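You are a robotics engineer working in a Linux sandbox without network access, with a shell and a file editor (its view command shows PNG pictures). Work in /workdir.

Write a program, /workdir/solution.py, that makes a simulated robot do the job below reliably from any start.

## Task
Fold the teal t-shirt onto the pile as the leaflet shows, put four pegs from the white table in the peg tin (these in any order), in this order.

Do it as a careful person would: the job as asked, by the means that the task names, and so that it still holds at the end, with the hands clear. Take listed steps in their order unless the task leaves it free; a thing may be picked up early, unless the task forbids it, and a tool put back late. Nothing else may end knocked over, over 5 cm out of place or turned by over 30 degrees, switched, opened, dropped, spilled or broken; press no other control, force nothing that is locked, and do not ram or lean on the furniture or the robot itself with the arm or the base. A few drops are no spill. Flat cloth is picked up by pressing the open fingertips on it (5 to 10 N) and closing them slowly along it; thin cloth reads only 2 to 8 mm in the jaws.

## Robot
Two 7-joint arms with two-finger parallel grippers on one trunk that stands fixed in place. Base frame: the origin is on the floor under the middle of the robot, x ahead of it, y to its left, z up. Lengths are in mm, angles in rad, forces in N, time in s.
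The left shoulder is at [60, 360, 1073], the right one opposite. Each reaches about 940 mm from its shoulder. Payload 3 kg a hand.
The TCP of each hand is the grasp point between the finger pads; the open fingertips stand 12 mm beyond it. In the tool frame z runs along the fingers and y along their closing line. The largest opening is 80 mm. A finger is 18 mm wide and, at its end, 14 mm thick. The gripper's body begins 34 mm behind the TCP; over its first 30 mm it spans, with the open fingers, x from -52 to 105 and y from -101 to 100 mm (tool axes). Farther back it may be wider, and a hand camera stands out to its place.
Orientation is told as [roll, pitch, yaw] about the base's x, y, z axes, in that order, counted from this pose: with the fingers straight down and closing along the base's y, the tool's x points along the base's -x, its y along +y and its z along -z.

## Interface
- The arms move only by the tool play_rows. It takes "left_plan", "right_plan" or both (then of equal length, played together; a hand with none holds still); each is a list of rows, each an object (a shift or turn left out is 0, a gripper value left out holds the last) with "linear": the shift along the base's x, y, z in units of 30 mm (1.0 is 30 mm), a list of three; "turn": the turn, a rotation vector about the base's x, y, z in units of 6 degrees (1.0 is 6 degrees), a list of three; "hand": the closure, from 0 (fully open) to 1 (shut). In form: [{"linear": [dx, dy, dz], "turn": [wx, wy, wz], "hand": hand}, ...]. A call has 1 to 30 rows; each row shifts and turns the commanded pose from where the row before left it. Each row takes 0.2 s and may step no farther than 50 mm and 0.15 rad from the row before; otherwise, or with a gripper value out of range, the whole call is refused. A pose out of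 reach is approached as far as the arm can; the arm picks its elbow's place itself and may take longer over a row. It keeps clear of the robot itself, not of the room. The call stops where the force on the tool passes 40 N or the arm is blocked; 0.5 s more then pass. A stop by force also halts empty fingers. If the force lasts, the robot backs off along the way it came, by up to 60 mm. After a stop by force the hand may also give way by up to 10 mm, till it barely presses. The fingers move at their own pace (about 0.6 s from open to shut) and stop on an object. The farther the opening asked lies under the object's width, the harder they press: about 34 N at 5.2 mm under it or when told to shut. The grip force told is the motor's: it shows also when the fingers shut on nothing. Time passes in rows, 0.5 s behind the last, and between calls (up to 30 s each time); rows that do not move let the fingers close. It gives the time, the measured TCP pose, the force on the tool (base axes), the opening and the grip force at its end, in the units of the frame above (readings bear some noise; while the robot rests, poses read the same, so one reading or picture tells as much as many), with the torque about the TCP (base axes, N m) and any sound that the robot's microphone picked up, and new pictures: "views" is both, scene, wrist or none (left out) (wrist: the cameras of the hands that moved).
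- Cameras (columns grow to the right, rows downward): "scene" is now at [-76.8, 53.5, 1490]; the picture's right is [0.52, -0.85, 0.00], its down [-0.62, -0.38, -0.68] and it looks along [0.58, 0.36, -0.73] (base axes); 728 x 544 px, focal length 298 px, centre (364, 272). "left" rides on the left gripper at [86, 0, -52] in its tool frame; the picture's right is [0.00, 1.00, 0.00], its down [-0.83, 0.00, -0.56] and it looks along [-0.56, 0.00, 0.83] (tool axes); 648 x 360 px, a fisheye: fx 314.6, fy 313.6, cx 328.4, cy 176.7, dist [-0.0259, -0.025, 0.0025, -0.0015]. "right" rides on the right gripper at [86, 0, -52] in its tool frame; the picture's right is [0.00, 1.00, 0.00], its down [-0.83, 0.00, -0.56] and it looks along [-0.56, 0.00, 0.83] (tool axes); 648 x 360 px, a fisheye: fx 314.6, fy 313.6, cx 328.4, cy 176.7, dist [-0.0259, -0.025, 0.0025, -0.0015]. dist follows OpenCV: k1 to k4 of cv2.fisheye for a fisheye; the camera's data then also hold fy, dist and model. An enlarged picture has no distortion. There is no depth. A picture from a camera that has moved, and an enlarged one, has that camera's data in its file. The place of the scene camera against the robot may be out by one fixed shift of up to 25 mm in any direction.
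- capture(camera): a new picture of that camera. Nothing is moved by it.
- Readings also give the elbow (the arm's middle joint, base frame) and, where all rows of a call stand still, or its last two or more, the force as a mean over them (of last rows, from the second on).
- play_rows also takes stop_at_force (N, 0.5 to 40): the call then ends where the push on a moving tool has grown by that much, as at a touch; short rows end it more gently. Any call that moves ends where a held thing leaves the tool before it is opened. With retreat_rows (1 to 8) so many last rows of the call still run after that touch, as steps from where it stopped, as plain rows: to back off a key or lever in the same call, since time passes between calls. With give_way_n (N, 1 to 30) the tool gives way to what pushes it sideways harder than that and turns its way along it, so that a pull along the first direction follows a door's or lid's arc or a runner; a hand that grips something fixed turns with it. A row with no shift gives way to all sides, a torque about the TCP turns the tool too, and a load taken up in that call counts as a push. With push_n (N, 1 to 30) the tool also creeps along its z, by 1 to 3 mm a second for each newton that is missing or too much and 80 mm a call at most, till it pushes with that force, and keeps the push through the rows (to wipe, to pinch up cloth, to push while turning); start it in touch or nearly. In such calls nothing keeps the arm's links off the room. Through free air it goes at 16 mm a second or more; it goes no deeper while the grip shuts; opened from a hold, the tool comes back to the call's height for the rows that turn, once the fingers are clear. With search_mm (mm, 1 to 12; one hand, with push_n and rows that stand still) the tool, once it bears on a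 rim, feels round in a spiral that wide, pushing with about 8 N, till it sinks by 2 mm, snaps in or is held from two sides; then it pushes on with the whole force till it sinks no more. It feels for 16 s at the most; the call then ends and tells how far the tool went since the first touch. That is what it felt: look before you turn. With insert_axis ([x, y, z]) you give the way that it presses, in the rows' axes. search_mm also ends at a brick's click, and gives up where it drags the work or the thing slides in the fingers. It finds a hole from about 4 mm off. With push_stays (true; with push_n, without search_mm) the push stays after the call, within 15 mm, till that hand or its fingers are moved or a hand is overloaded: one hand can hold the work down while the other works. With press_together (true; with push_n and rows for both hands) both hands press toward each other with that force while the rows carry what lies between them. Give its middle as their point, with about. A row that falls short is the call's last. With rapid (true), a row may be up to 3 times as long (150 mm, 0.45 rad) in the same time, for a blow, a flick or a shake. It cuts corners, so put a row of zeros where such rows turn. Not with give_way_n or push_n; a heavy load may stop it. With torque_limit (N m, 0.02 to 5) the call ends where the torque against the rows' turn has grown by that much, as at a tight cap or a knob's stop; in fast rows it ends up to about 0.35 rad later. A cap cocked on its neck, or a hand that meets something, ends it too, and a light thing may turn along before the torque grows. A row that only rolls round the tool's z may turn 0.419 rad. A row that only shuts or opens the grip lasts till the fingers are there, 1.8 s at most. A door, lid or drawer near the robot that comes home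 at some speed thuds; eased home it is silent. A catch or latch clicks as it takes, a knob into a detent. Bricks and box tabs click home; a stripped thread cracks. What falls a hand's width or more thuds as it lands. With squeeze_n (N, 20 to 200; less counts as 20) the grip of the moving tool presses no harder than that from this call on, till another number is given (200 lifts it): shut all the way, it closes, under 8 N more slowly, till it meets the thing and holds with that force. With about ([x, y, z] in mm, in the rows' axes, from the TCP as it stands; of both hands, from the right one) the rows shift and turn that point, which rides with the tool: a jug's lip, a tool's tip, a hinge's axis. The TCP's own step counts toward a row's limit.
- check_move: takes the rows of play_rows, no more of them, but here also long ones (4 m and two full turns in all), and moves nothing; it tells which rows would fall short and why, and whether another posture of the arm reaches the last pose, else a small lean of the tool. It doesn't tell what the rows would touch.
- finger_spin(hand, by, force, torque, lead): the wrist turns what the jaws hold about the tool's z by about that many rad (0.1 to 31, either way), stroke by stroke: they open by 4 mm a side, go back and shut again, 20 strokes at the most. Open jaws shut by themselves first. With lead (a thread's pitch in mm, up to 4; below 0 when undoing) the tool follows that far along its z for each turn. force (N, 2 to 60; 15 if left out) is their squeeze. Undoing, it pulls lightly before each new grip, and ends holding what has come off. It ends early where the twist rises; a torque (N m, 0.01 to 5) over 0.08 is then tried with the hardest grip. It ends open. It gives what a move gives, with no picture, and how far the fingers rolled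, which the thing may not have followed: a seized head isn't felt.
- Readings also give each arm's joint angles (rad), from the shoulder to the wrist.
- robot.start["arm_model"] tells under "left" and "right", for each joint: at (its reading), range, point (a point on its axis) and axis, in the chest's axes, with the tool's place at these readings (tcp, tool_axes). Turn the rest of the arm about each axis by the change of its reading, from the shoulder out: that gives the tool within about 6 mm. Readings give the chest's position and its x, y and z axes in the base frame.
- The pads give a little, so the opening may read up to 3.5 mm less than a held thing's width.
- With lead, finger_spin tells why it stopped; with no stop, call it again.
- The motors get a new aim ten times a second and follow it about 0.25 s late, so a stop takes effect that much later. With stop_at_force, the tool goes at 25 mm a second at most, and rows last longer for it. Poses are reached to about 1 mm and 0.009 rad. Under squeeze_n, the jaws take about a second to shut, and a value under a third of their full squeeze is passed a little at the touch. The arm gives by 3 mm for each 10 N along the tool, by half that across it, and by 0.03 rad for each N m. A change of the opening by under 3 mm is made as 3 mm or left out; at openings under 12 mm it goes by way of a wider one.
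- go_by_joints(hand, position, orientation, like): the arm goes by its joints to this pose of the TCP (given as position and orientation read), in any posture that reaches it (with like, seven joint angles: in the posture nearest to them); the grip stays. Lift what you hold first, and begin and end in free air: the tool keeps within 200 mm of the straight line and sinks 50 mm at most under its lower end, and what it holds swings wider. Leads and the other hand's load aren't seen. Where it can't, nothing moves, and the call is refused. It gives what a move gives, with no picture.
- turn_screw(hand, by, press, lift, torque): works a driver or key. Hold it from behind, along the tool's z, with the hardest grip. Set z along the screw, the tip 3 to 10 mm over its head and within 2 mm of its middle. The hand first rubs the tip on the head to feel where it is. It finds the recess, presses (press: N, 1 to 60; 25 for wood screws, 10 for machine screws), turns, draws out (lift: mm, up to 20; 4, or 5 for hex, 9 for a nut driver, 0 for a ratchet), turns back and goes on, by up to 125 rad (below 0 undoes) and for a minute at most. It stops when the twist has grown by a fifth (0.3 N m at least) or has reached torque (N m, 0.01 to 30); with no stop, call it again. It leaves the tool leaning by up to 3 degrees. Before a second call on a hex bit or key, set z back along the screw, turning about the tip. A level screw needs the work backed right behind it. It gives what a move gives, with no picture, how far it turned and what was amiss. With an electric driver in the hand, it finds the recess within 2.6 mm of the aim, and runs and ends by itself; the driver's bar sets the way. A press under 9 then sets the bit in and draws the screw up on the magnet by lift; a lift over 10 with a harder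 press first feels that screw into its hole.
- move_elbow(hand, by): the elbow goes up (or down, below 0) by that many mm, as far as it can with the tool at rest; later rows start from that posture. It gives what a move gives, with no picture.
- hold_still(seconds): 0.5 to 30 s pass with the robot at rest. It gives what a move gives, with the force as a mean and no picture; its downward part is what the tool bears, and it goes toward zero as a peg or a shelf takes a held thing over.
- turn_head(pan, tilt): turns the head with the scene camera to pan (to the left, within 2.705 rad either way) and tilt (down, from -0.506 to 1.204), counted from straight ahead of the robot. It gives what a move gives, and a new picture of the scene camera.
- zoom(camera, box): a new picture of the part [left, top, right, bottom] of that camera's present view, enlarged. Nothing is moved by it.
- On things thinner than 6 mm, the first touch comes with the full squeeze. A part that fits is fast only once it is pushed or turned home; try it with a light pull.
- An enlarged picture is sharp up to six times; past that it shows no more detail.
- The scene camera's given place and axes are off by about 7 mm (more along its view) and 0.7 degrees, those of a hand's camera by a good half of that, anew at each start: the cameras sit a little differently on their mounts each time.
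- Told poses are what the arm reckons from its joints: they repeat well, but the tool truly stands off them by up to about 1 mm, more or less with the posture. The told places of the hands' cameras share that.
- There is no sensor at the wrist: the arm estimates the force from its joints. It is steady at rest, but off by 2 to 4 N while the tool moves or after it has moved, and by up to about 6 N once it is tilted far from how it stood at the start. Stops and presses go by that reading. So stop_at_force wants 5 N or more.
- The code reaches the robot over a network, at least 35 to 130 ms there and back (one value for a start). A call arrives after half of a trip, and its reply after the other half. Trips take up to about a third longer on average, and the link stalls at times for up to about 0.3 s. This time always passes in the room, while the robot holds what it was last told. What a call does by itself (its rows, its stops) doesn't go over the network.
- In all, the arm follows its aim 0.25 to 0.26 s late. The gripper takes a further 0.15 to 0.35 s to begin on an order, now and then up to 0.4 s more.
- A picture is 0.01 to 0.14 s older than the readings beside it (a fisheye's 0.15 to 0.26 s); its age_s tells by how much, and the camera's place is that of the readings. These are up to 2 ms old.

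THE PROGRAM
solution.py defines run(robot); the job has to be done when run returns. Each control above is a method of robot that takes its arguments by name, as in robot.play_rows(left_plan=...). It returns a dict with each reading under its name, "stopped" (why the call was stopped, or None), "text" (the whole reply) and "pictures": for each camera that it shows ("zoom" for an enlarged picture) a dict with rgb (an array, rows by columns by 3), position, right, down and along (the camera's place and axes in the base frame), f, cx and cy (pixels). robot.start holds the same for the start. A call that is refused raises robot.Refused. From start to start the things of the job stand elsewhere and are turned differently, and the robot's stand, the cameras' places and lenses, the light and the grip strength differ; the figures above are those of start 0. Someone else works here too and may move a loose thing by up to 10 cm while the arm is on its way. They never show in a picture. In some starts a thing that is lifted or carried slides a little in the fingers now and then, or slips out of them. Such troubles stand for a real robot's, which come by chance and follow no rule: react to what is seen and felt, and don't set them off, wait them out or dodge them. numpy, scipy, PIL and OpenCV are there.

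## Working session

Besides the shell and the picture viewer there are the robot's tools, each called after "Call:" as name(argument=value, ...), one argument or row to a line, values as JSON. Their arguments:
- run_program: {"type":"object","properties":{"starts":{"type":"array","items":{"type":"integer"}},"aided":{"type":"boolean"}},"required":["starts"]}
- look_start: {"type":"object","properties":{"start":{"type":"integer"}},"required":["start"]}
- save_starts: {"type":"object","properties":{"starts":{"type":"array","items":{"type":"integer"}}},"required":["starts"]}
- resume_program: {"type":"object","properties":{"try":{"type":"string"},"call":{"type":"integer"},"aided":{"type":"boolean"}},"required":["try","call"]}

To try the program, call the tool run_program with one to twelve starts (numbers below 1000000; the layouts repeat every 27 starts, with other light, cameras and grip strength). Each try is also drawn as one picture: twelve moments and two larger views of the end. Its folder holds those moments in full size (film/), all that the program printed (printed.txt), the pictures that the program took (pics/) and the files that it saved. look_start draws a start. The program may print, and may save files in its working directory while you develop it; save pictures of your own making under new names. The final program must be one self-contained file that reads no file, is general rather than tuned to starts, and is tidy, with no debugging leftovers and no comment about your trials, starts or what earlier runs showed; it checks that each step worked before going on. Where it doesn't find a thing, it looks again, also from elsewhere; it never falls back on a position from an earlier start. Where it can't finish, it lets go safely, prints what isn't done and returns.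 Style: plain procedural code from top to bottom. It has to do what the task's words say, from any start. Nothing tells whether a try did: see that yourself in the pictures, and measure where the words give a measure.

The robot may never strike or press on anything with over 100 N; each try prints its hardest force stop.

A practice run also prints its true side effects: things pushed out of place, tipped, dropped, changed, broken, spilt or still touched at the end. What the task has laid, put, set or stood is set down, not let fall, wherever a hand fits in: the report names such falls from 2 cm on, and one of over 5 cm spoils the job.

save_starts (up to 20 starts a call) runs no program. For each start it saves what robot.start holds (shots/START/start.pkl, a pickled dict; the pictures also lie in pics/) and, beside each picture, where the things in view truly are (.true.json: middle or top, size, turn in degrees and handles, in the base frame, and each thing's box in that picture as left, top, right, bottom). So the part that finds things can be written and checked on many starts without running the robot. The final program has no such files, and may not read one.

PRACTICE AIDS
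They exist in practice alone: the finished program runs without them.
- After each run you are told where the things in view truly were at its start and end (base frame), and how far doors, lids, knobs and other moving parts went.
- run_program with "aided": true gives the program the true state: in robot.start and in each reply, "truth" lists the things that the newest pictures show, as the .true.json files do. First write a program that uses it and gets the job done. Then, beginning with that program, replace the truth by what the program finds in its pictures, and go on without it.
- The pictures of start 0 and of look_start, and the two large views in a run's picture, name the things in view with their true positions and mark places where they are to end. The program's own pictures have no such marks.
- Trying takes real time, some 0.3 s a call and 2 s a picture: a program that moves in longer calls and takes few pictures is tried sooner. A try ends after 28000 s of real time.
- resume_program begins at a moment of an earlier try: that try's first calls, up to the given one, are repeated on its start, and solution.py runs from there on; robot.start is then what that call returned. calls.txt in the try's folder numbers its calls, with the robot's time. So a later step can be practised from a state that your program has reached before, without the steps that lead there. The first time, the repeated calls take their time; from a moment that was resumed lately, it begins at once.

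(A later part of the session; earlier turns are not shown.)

View /tmp/m0.png

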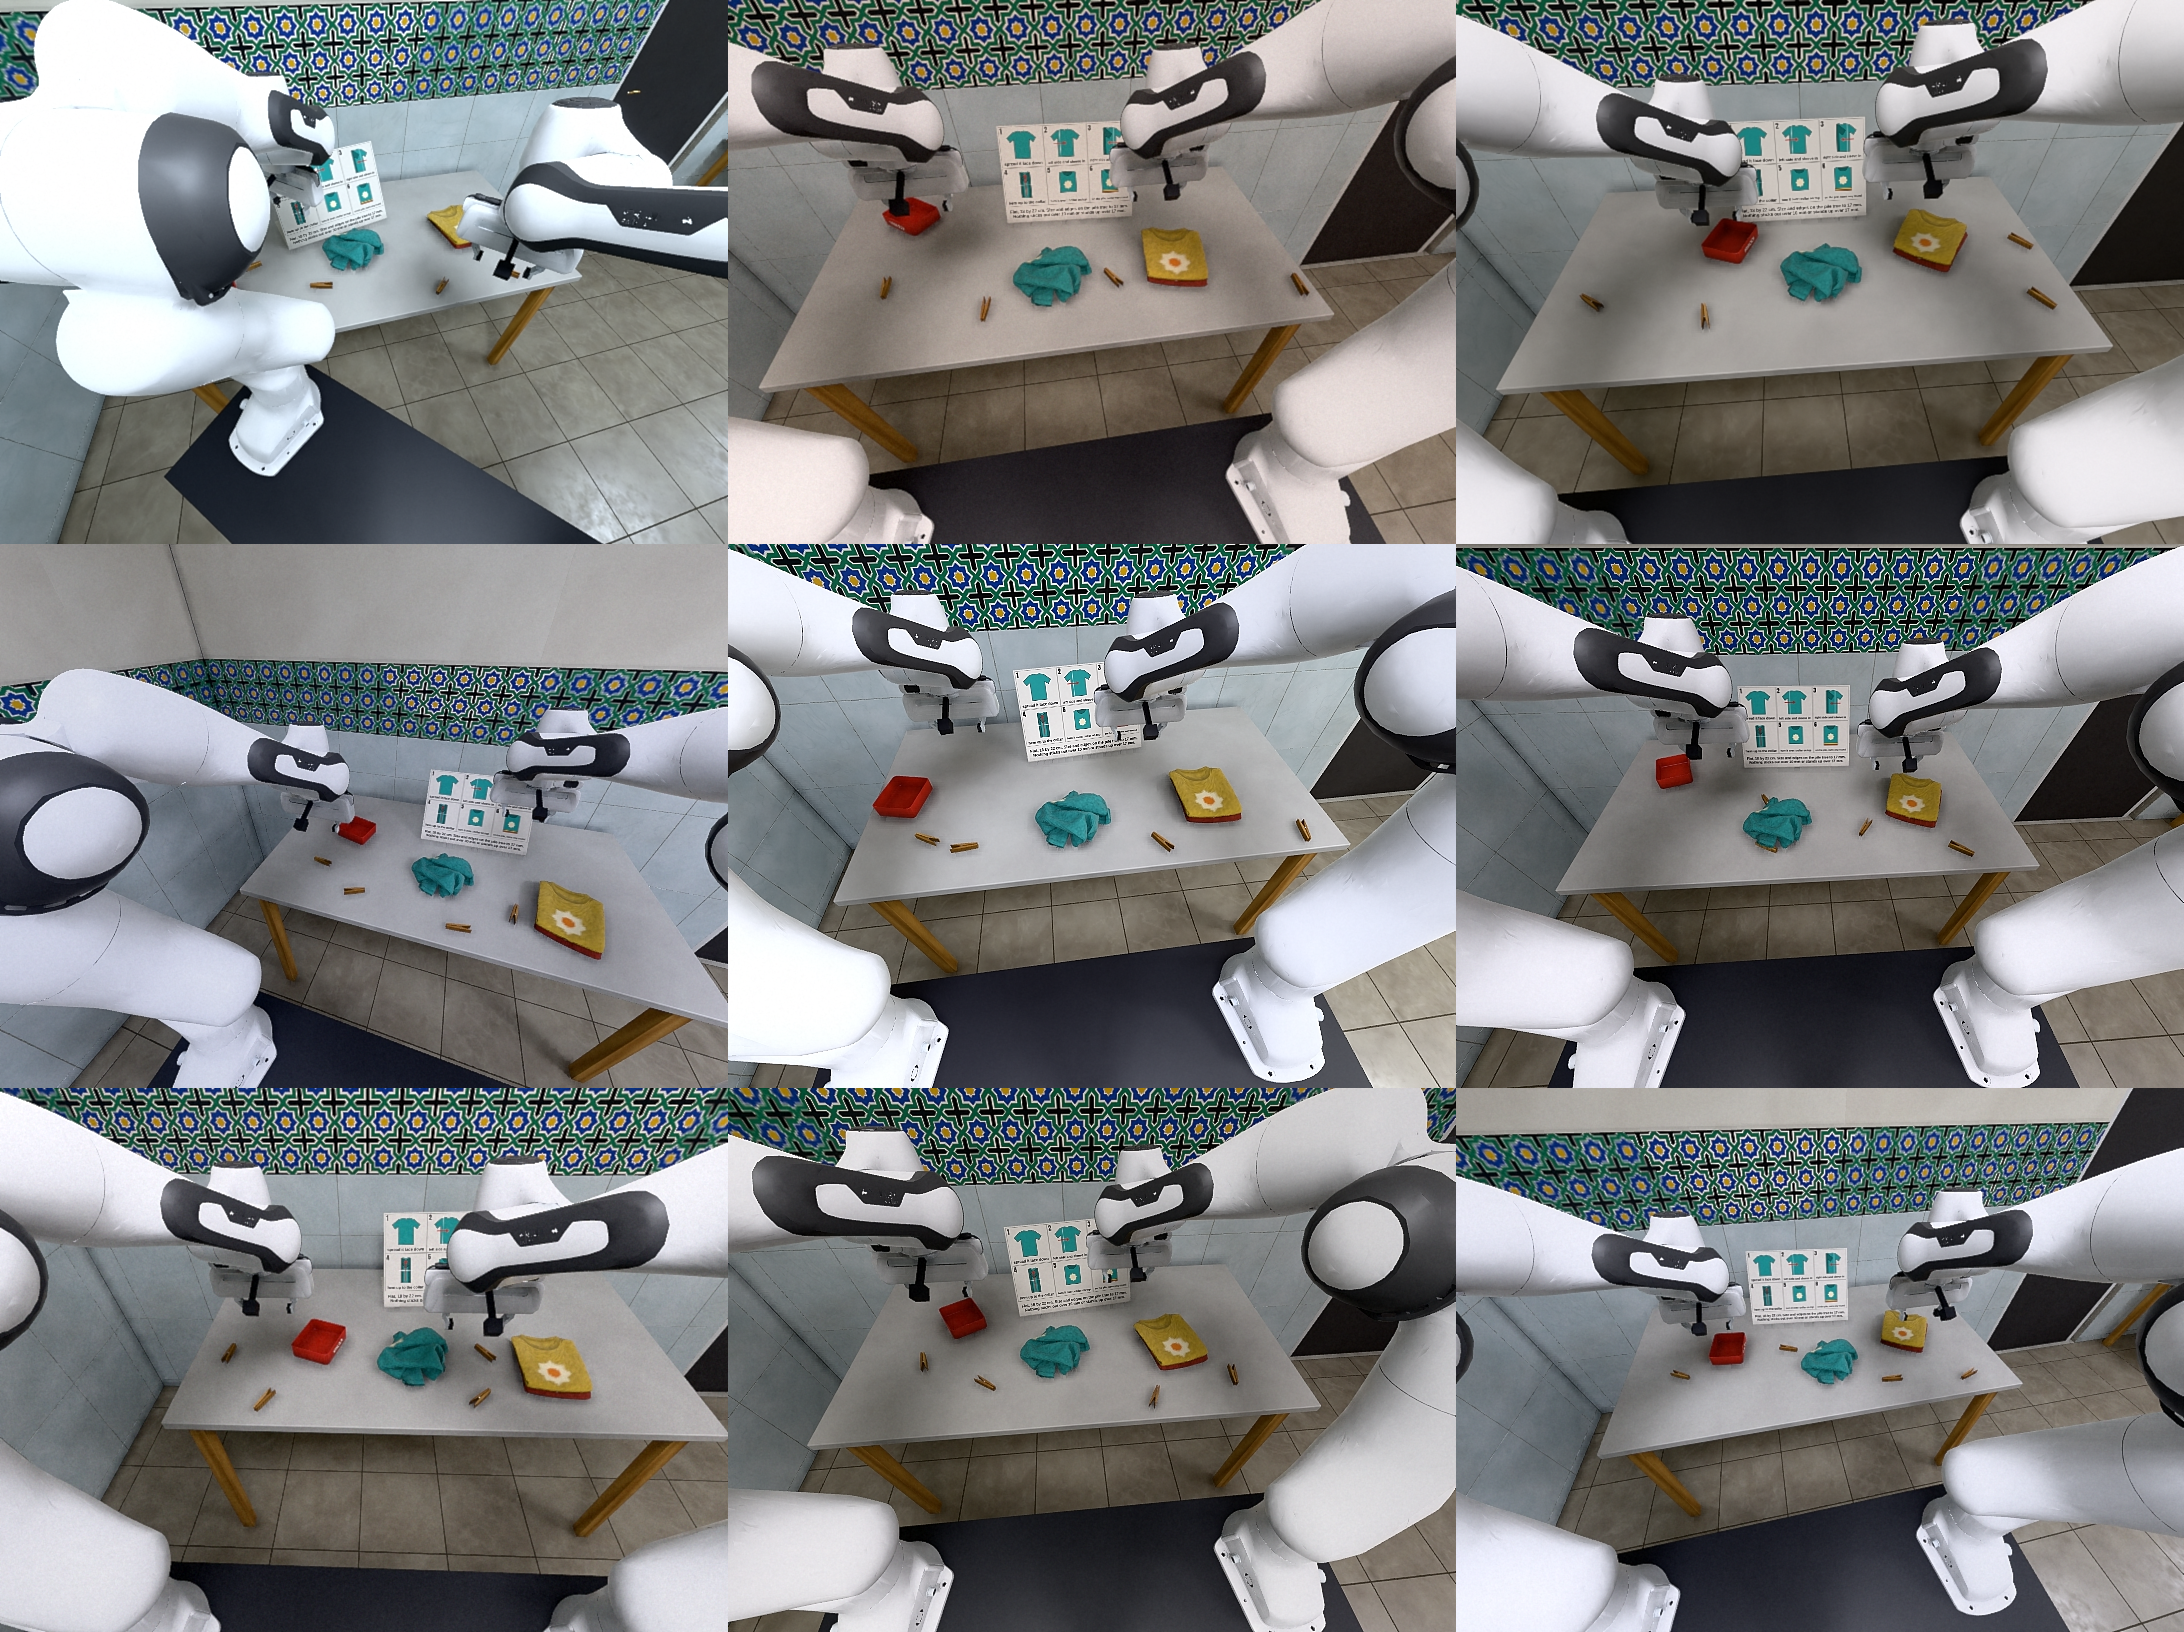

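```bash
cd /workdir; cat > solution.py <<'EOF'
import numpy as np, time
def run(robot):
    s=robot.start
    print(s['truth'] if 'truth' in s else None)
    rows=lambda d,n:[{"linear":[d[0]/30/n,d[1]/30/n,d[2]/30/n]} for _ in range(n)]
    L=np.array([450,520,1100])-np.array(s['left_position']); R=np.array([450,-520,1100])-np.array(s['right_position'])
    t=time.time()
    r=robot.play_rows(left_plan=rows(L,12),right_plan=rows(R,12),views="both")
    print(r['text'],time.time()-t)
    print(r.keys())
    r=robot.zoom(camera="scene",box=[260,110,420,230])
    print(r['text'],time.time()-t, {k:v for k,v in r['pictures']['zoom'].items() if k!='rgb'})
    r=robot.zoom(camera="scene",box=[270,225,390,315])
    r=robot.zoom(camera="scene",box=[390,210,510,300])
    r=robot.zoom(camera="scene",box=[160,160,560,400])
    L=np.array([620,13,1000])-np.array(r['left_position']) if 'left_position' in r else np.array([170,-507,-100])
    r=robot.play_rows(left_plan=rows(L,14),views="both")
    print(r['text'],time.time()-t)
    r=robot.zoom(camera="left",box=[200,0,460,200])
    print(r['text'],time.time()-t, {k:v for k,v in r['pictures']['zoom'].items() if k!='rgb'})
    print(r['truth'])
EOF
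```

```text
(no output)
```

Call:
run_program(
  starts=[1],
  aided=true,
)

```text
start 1: the program ran to its end; ended at 7 s after 7 calls; force stops 0; side effects: none; picture: runs/003_start1/film.png
truly, at the start (base frame, mm): teal t-shirt middle [620.0, 13.0, 763.0], its own corners (two of the hem, then the upper outer ends) [[590.0, 12.0, 750.0], [579.0, -6.0, 741.0], [659.0, -44.0, 741.0], [537.0, 77.0, 741.0]], the middle of its top edge [673.0, 47.0, 742.0], 22% lying open; peg middle [526.0, 206.0, 748.0], turned -7.0 degrees; peg tin inside top [945.0, 468.0, 744.0], turned -127.0 degrees; peg middle [642.0, 486.0, 748.0], turned 3.0 degrees; peg middle [484.0, -655.0, 748.0], turned 176.0 degrees; peg middle [587.0, -147.0, 748.0], turned -152.0 degrees; folded yellow t-shirt middle [645.0, -339.0, 771.0], turned -101.0 degrees; folded red t-shirt middle [641.0, -351.0, 750.0], turned -103.0 degrees
truly, at the end (base frame, mm): teal t-shirt middle [620.0, 13.0, 763.0], its own corners (two of the hem, then the upper outer ends) [[590.0, 12.0, 750.0], [579.0, -6.0, 741.0], [659.0, -44.0, 741.0], [537.0, 77.0, 741.0]], the middle of its top edge [673.0, 47.0, 742.0], 22% lying open; peg middle [526.0, 206.0, 748.0], turned -7.0 degrees; peg tin inside top [945.0, 468.0, 744.0], turned -127.0 degrees; peg middle [642.0, 486.0, 748.0], turned 3.0 degrees; peg middle [484.0, -655.0, 748.0], turned 176.0 degrees; peg middle [587.0, -147.0, 748.0], turned -152.0 degrees; leaflet middle [967.0, -61.0, 873.0], turned -93.0 degrees; folded yellow t-shirt middle [645.0, -339.0, 771.0], turned -101.0 degrees; folded red t-shirt middle [641.0, -351.0, 750.0], turned -103.0 degrees
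rientation: [0.003, 0.002, 0.0]
left_ft_force: [-0.1, 0.3, -0.5]
left_wrist_torque: [-0.06, -0.13, 0.02]
left_opening: 80.1
left_grasp_force: 0.0
left_joint angles: [0.328, 0.408, 0.262, 1.705, -0.122, 1.045, 0.63]
left_elbow: [240.8, 275.9, 1331.0]
right_position: [449.9, -519.3, 1100.7]
right_orientation: [0.0, 0.0, -0.004]
right_ft_force: [0.1, 1.2, -0.4]
right_wrist_torque: [-0.24, 0.02, -0.08]
right_opening: 80.1
right_grasp_force: 0.1
right_joint angles: [-0.089, -0.422, -0.271, 2.414, -0.12, 1.14, -0.284]
right_elbow: [1.1, -377.0, 1394.0]
left joints allow a turn about the tool's z of: [4.712, -1.571]
chest position: [0.1, 0.3, 1073.1]
chest axes: [[1.0, -0.0001, 0.0002], [0.0001, 1.0, -0.0002], [-0.0002, 0.0002, 1.0]]
head pan, tilt: [-0.131, 0.824] 8.639463424682617
2.02 times; it has an f, cx and cy of its own 9.44930386543274 {'position': array([ 532.5,   13.1, 1052.8]), 'right': array([0.0026, 1.    , 0.0011]), 'down': array([ 0.8273, -0.0027,  0.5617]), 'along': array([ 5.617e-01, -6.000e-04, -8.273e-01]), 'f': 634.2, 'cx': 319.2, 'cy': 520.1, 'age_s': 0.229}
[{'name': 'teal t-shirt', 'centre': [620.0, 13.0, 763.0], 'corners': [[730.0, 42.0, 741.0], [607.0, 132.0, 759.0], [510.0, 34.0, 751.0], [629.0, -93.0, 741.0]], 'top_z': 808.0, 'own_corners': [[590.0, 12.0, 750.0], [579.0, -6.0, 741.0], [659.0, -44.0, 741.0], [537.0, 77.0, 741.0]], 'lies_open': 0.22, 'neck': [673.0, 47.0, 742.0]}, {'name': 'peg', 'centre': [526.0, 206.0, 748.0], 'size': [74.0, 18.0, 16.0], 'yaw': -7.0, 'tilt': 0, 'foot_top_z': [740.0, 756.0]}, {'name': 'peg tin inside', 'top': [945.0, 468.0, 744.0], 'size': [124.0, 104.0], 'yaw': -127.0}, {'name': 'peg', 'centre': [642.0, 486.0, 748.0], 'size': [74.0, 18.0, 16.0], 'yaw': 3.0, 'tilt': 0, 'foot_top_z': [740.0, 756.0]}, {'name': 'peg', 'centre':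 [484.0, -655.0, 748.0], 'size': [74.0, 18.0, 16.0], 'yaw': 176.0, 'tilt': 0, 'foot_top_z': [740.0, 756.0]}, {'name': 'peg', 'centre': [587.0, -147.0, 748.0], 'size': [74.0, 18.0, 16.0], 'yaw': -152.0, 'tilt': 0, 'foot_top_z': [740.0, 756.0]}, {'name': 'leaflet', 'centre': [967.0, -61.0, 873.0], 'size': [420.0, 193.0, 265.0], 'yaw': -93.0, 'tilt': 0, 'foot_top_z': [740.0, 1005.0]}, {'name': 'folded yellow t-shirt', 'centre': [645.0, -339.0, 771.0], 'size': [189.0, 229.0, 21.0], 'yaw': -101.0, 'tilt': 0, 'foot_top_z': [761.0, 782.0]}, {'name': 'folded red t-shirt', 'centre': [641.0, -351.0, 750.0], 'size': [189.0, 229.0, 21.0], 'yaw': -103.0, 'tilt': 0, 'foot_top_z': [738.0, 762.0]}]
```

```bash
cd /workdir; ls runs/003_start1 runs/003_start1/*/; cat runs/003_start1/calls.txt; head -c 3000 runs/003_start1/printed.txt
```

```text
runs/003_start1:
calls.txt
film
film.png
pics
printed.txt
solution.py

runs/003_start1/film/:
00_0s.png
01_0s.png
02_3s.png
03_3s.png
04_3s.png
05_3s.png
06_7s.png
07_7s.png
08_7s.png
09_7s.png
10_7s.png
11_7s.png

runs/003_start1/pics/:
000_left.json
000_left.png
000_right.json
000_right.png
000_scene.json
000_scene.png
001_left.json
001_left.png
001_right.json
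001_right.png
001_scene.json
001_scene.png
002_zoom.json
002_zoom.png
003_zoom.json
003_zoom.png
004_zoom.json
004_zoom.png
005_zoom.json
005_zoom.png
006_left.json
006_left.png
006_scene.json
006_scene.png
007_zoom.json
007_zoom.png
1 3.0 s play_rows
2 3.0 s zoom
3 3.1 s zoom
4 3.2 s zoom
5 3.3 s zoom
6 6.7 s play_rows
7 6.8 s zoom
[{'name': 'teal t-shirt', 'centre': [620.0, 13.0, 763.0], 'corners': [[730.0, 42.0, 741.0], [607.0, 132.0, 759.0], [510.0, 34.0, 751.0], [629.0, -93.0, 741.0]], 'top_z': 808.0, 'own_corners': [[590.0, 12.0, 750.0], [579.0, -6.0, 741.0], [659.0, -44.0, 741.0], [537.0, 77.0, 741.0]], 'lies_open': 0.22, 'neck': [673.0, 47.0, 742.0]}, {'name': 'peg', 'centre': [526.0, 206.0, 748.0], 'size': [74.0, 18.0, 16.0], 'yaw': -7.0, 'tilt': 0, 'foot_top_z': [740.0, 756.0]}, {'name': 'peg tin inside', 'top': [945.0, 468.0, 744.0], 'size': [124.0, 104.0], 'yaw': -127.0}, {'name': 'peg', 'centre': [642.0, 486.0, 748.0], 'size': [74.0, 18.0, 16.0], 'yaw': 3.0, 'tilt': 0, 'foot_top_z': [740.0, 756.0]}, {'name': 'peg', 'centre': [484.0, -655.0, 748.0], 'size': [74.0, 18.0, 16.0], 'yaw': 176.0, 'tilt': 0, 'foot_top_z': [740.0, 756.0]}, {'name': 'peg', 'centre': [587.0, -147.0, 748.0], 'size': [74.0, 18.0, 16.0], 'yaw': -152.0, 'tilt': 0, 'foot_top_z': [740.0, 756.0]}, {'name': 'folded yellow t-shirt', 'centre': [645.0, -339.0, 771.0], 'size': [189.0, 229.0, 21.0], 'yaw': -101.0, 'tilt': 0, 'foot_top_z': [761.0, 782.0]}, {'name': 'folded red t-shirt', 'centre': [641.0, -351.0, 750.0], 'size': [189.0, 229.0, 21.0], 'yaw': -103.0, 'tilt': 0, 'foot_top_z': [738.0, 762.0]}]
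time: 3.0
left_position: [449.8, 520.7, 1100.1]
left_orientation: [-0.002, -0.002, -0.002]
left_ft_force: [-0.8, -1.9, 0.1]
left_wrist_torque: [0.3, -0.11, 0.06]
left_opening: 80.1
left_grasp_force: 0.0
left_joint angles: [-0.134, -0.419, -0.234, 2.416, -0.101, 1.136, -0.307]
left_elbow: [3.0, 371.9, 1394.2]
right_position: [449.9, -519.4, 1100.6]
right_orientation: [0.004, 0.0, -0.001]
right_ft_force: [-0.5, 1.6, -1.2]
right_wrist_torque: [-0.13, -0.02, -0.03]
right_opening: 80.1
right_grasp_force: 0.0
right_joint angles: [-0.089, -0.424, -0.272, 2.416, -0.119, 1.14, -0.286]
right_elbow: [1.1, -377.0, 1394.0]
left joints allow a turn about the tool's z of: [4.189, -2.618]
right joints allow a turn about the tool's z of: [2.618, -4.189]
chest position: [0.4, 0.1, 1073.1]
chest axes: [[1.0, 0.0, -0.0001], [0.0, 1.0, 0.0], [0.0001, 0.0, 1.0]]
head pan, tilt: [-0.131, 0.824] 3.6197354793548584
dict_keys(['stopped', 'text', 'time', 'left_position', 'left_orientation', 'left_ft_force', 'left_wrist_torque', 'left_opening', 'left_grasp_force', 'left_joint angles', 'left_elbow', 'right_position', 'right_orientation', 'right_ft_force', 'right_wrist_torque', 'right_opening', 'right_grasp_force', 'right_joint angles', 'right_elbow', "left joints allow a turn about the tool's z of", "right joints allow a turn about the tool's z of", 'chest position', 'chest axes', 'head pan, tilt', 'truth', 'pictures'])
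4.53 times; it has an f, cx and cy of its own 4.148024082183838 {'position': array([ -62.9,  -13.5, 1489.7]), 'right': array([-1.307e-01, -9.914e-01, -1.000e-04]), 'down': array([-0.7269,  0.0959, -0.68  ]), 'along': array([ 0.6742, -0.0889, -0.7332]), 'f': 1595.5, 'cx': 472.8, 'cy': 734.4, 'age_s': 0.069}
time: 6.
```

View /workdir/runs/003_start1/pics/002_zoom.png

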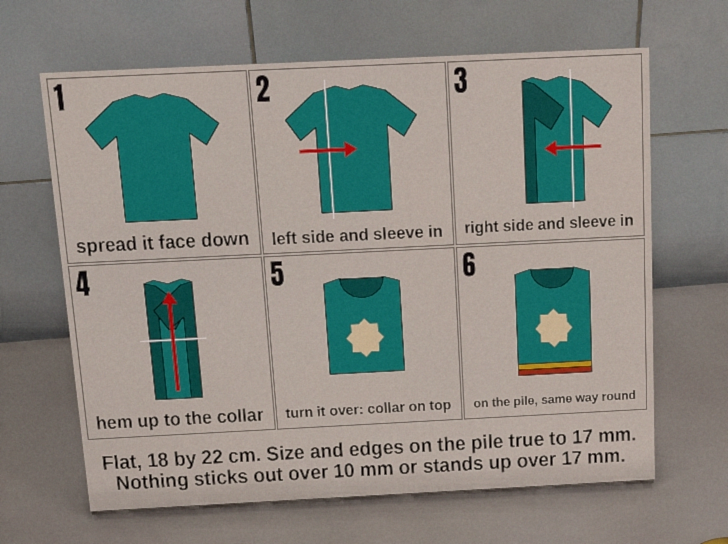

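View /workdir/runs/003_start1/pics/003_zoom.png

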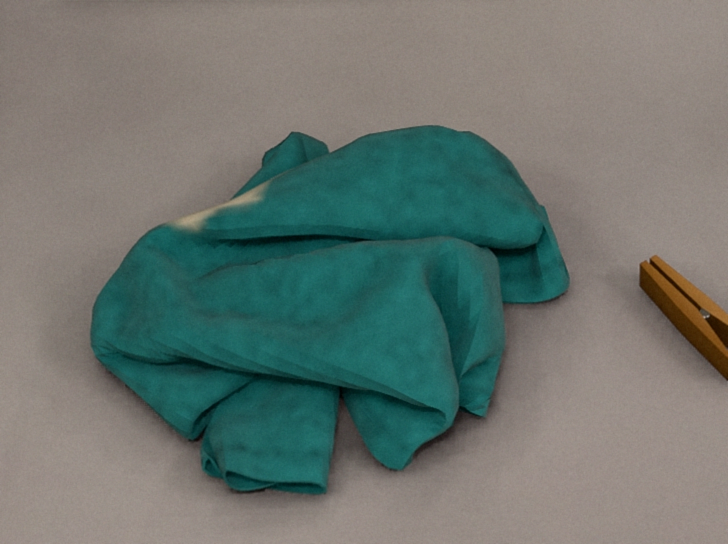

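View /workdir/runs/003_start1/pics/004_zoom.png

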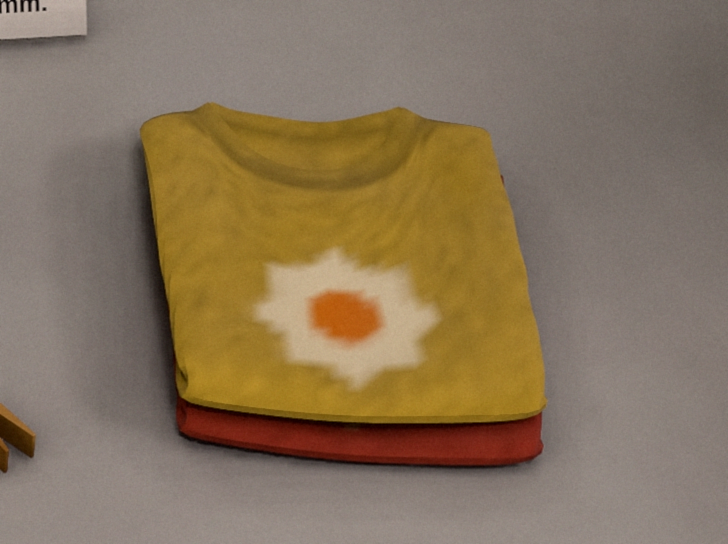

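View /workdir/runs/003_start1/pics/007_zoom.png

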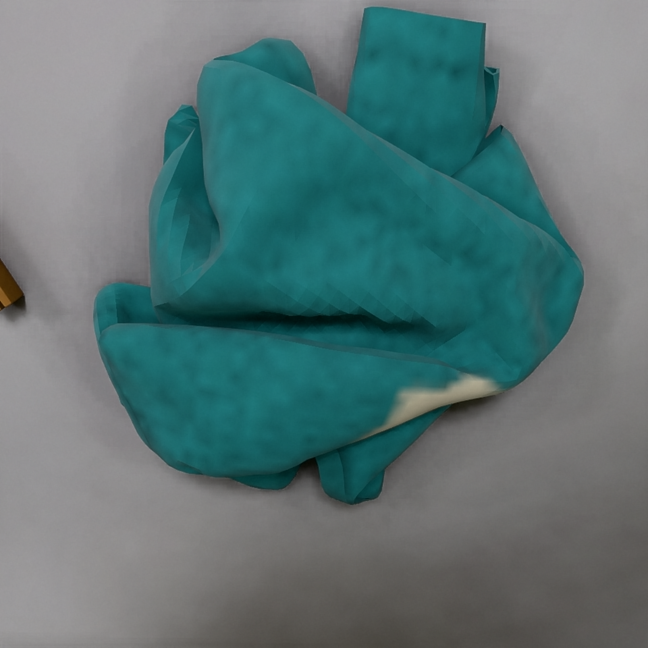

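View /workdir/runs/003_start1/film.png

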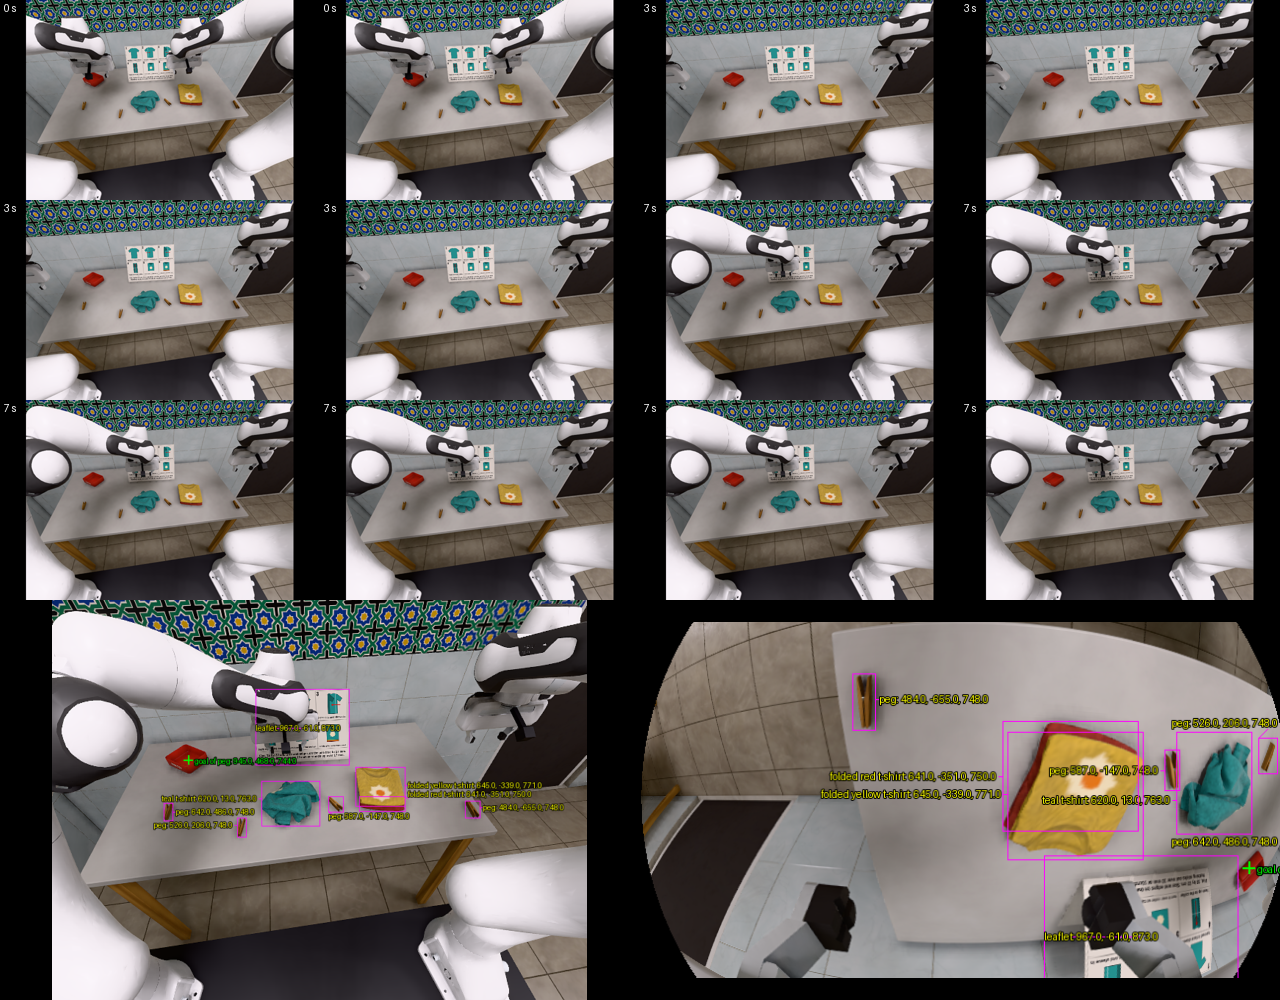

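```bash
cd /workdir; python3 -c "
import json,numpy as np
for s in range(27):
    for c in ['scene','left','right']:
        t=[t for t in json.load(open(f'shots/{s}/pics/000_{c}.true.json'))['things'] if t['name']=='teal t-shirt']
        if t: break
    t=t[0]
    c=np.array(t['centre']); P=np.array(t['own_corners']+[t['neck']])-c
    d=P[2]-P[3]; a=np.arctan2(d[1],d[0])
    R=np.array([[np.cos(a),np.sin(a),0],[-np.sin(a),np.cos(a),0],[0,0,1]])
    print(s,round(np.degrees(a)),np.round(P@R.T).astype(int).tolist())
"
```

```text
0 -23 [[-21, -22, -12], [-16, -43, -22], [68, -13, -22], [-104, -13, -22], [14, 61, -21]]
1 -45 [[-21, -22, -13], [-16, -42, -22], [68, -13, -22], [-104, -13, -22], [14, 61, -21]]
2 -66 [[-20, -23, -12], [-15, -44, -22], [68, -14, -22], [-103, -14, -22], [14, 61, -21]]
3 -52 [[-20, -21, -12], [-15, -43, -22], [69, -13, -22], [-104, -13, -22], [14, 62, -21]]
4 -59 [[-21, -22, -12], [-16, -43, -22], [68, -13, -22], [-104, -13, -22], [14, 61, -21]]
5 -44 [[-20, -22, -13], [-15, -42, -23], [69, -12, -23], [-101, -12, -7], [14, 63, -18]]
6 -27 [[-20, -22, -12], [-15, -43, -22], [68, -14, -22], [-103, -14, -22], [14, 61, -21]]
7 -43 [[-20, -21, -12], [-15, -43, -22], [68, -13, -22], [-103, -13, -22], [13, 62, -21]]
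8 -44 [[-21, -22, -12], [-15, -43, -22], [68, -13, -22], [-103, -13, -22], [14, 61, -21]]
9 -40 [[-21, -22, -12], [-16, -43, -22], [68, -13, -22], [-104, -13, -22], [14, 61, -21]]
10 -45 [[-21, -22, -13], [-16, -42, -22], [68, -13, -22], [-104, -13, -22], [14, 61, -21]]
11 -29 [[-20, -22, -12], [-15, -44, -22], [68, -14, -22], [-103, -14, -22], [14, 61, -21]]
12 -35 [[-20, -22, -12], [-15, -43, -22], [69, -13, -22], [-103, -13, -22], [15, 61, -21]]
13 -32 [[-21, -21, -12], [-16, -43, -22], [67, -13, -22], [-104, -13, -22], [13, 62, -21]]
14 -40 [[-20, -22, -12], [-15, -43, -22], [68, -13, -22], [-103, -13, -22], [14, 61, -21]]
15 -44 [[-21, -22, -12], [-15, -43, -22], [68, -13, -22], [-103, -13, -22], [14, 61, -21]]
16 -55 [[-20, -22, -12], [-16, -42, -22], [68, -13, -22], [-104, -13, -22], [13, 61, -21]]
17 -68 [[-20, -22, -12], [-16, -43, -22], [69, -14, -22], [-103, -14, -22], [14, 61, -21]]
18 -50 [[-21, -22, -12], [-16, -43, -22], [68, -13, -22], [-105, -13, -22], [13, 62, -21]]
19 -20 [[-21, -22, -12], [-15, -43, -22], [68, -13, -22], [-104, -13, -22], [15, 61, -21]]
20 -46 [[-20, -22, -12], [-15, -43, -22], [68, -13, -22], [-104, -13, -22], [14, 62, -21]]
21 -45 [[-21, -22, -12], [-16, -42, -22], [68, -13, -22], [-104, -13, -22], [14, 61, -21]]
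22 -52 [[-20, -21, -12], [-16, -42, -22], [69, -13, -22], [-103, -13, -22], [14, 62, -21]]
23 -30 [[-20, -23, -12], [-15, -43, -22], [69, -14, -22], [-103, -14, -22], [14, 61, -21]]
24 -40 [[-21, -22, -12], [-16, -43, -22], [68, -13, -22], [-104, -13, -22], [14, 61, -21]]
25 -33 [[-20, -23, -12], [-16, -44, -22], [68, -14, -22], [-103, -14, -22], [14, 61, -21]]
26 -58 [[-21, -22, -12], [-16, -43, -22], [68, -14, -22], [-104, -14, -22], [13, 61, -21]]
```

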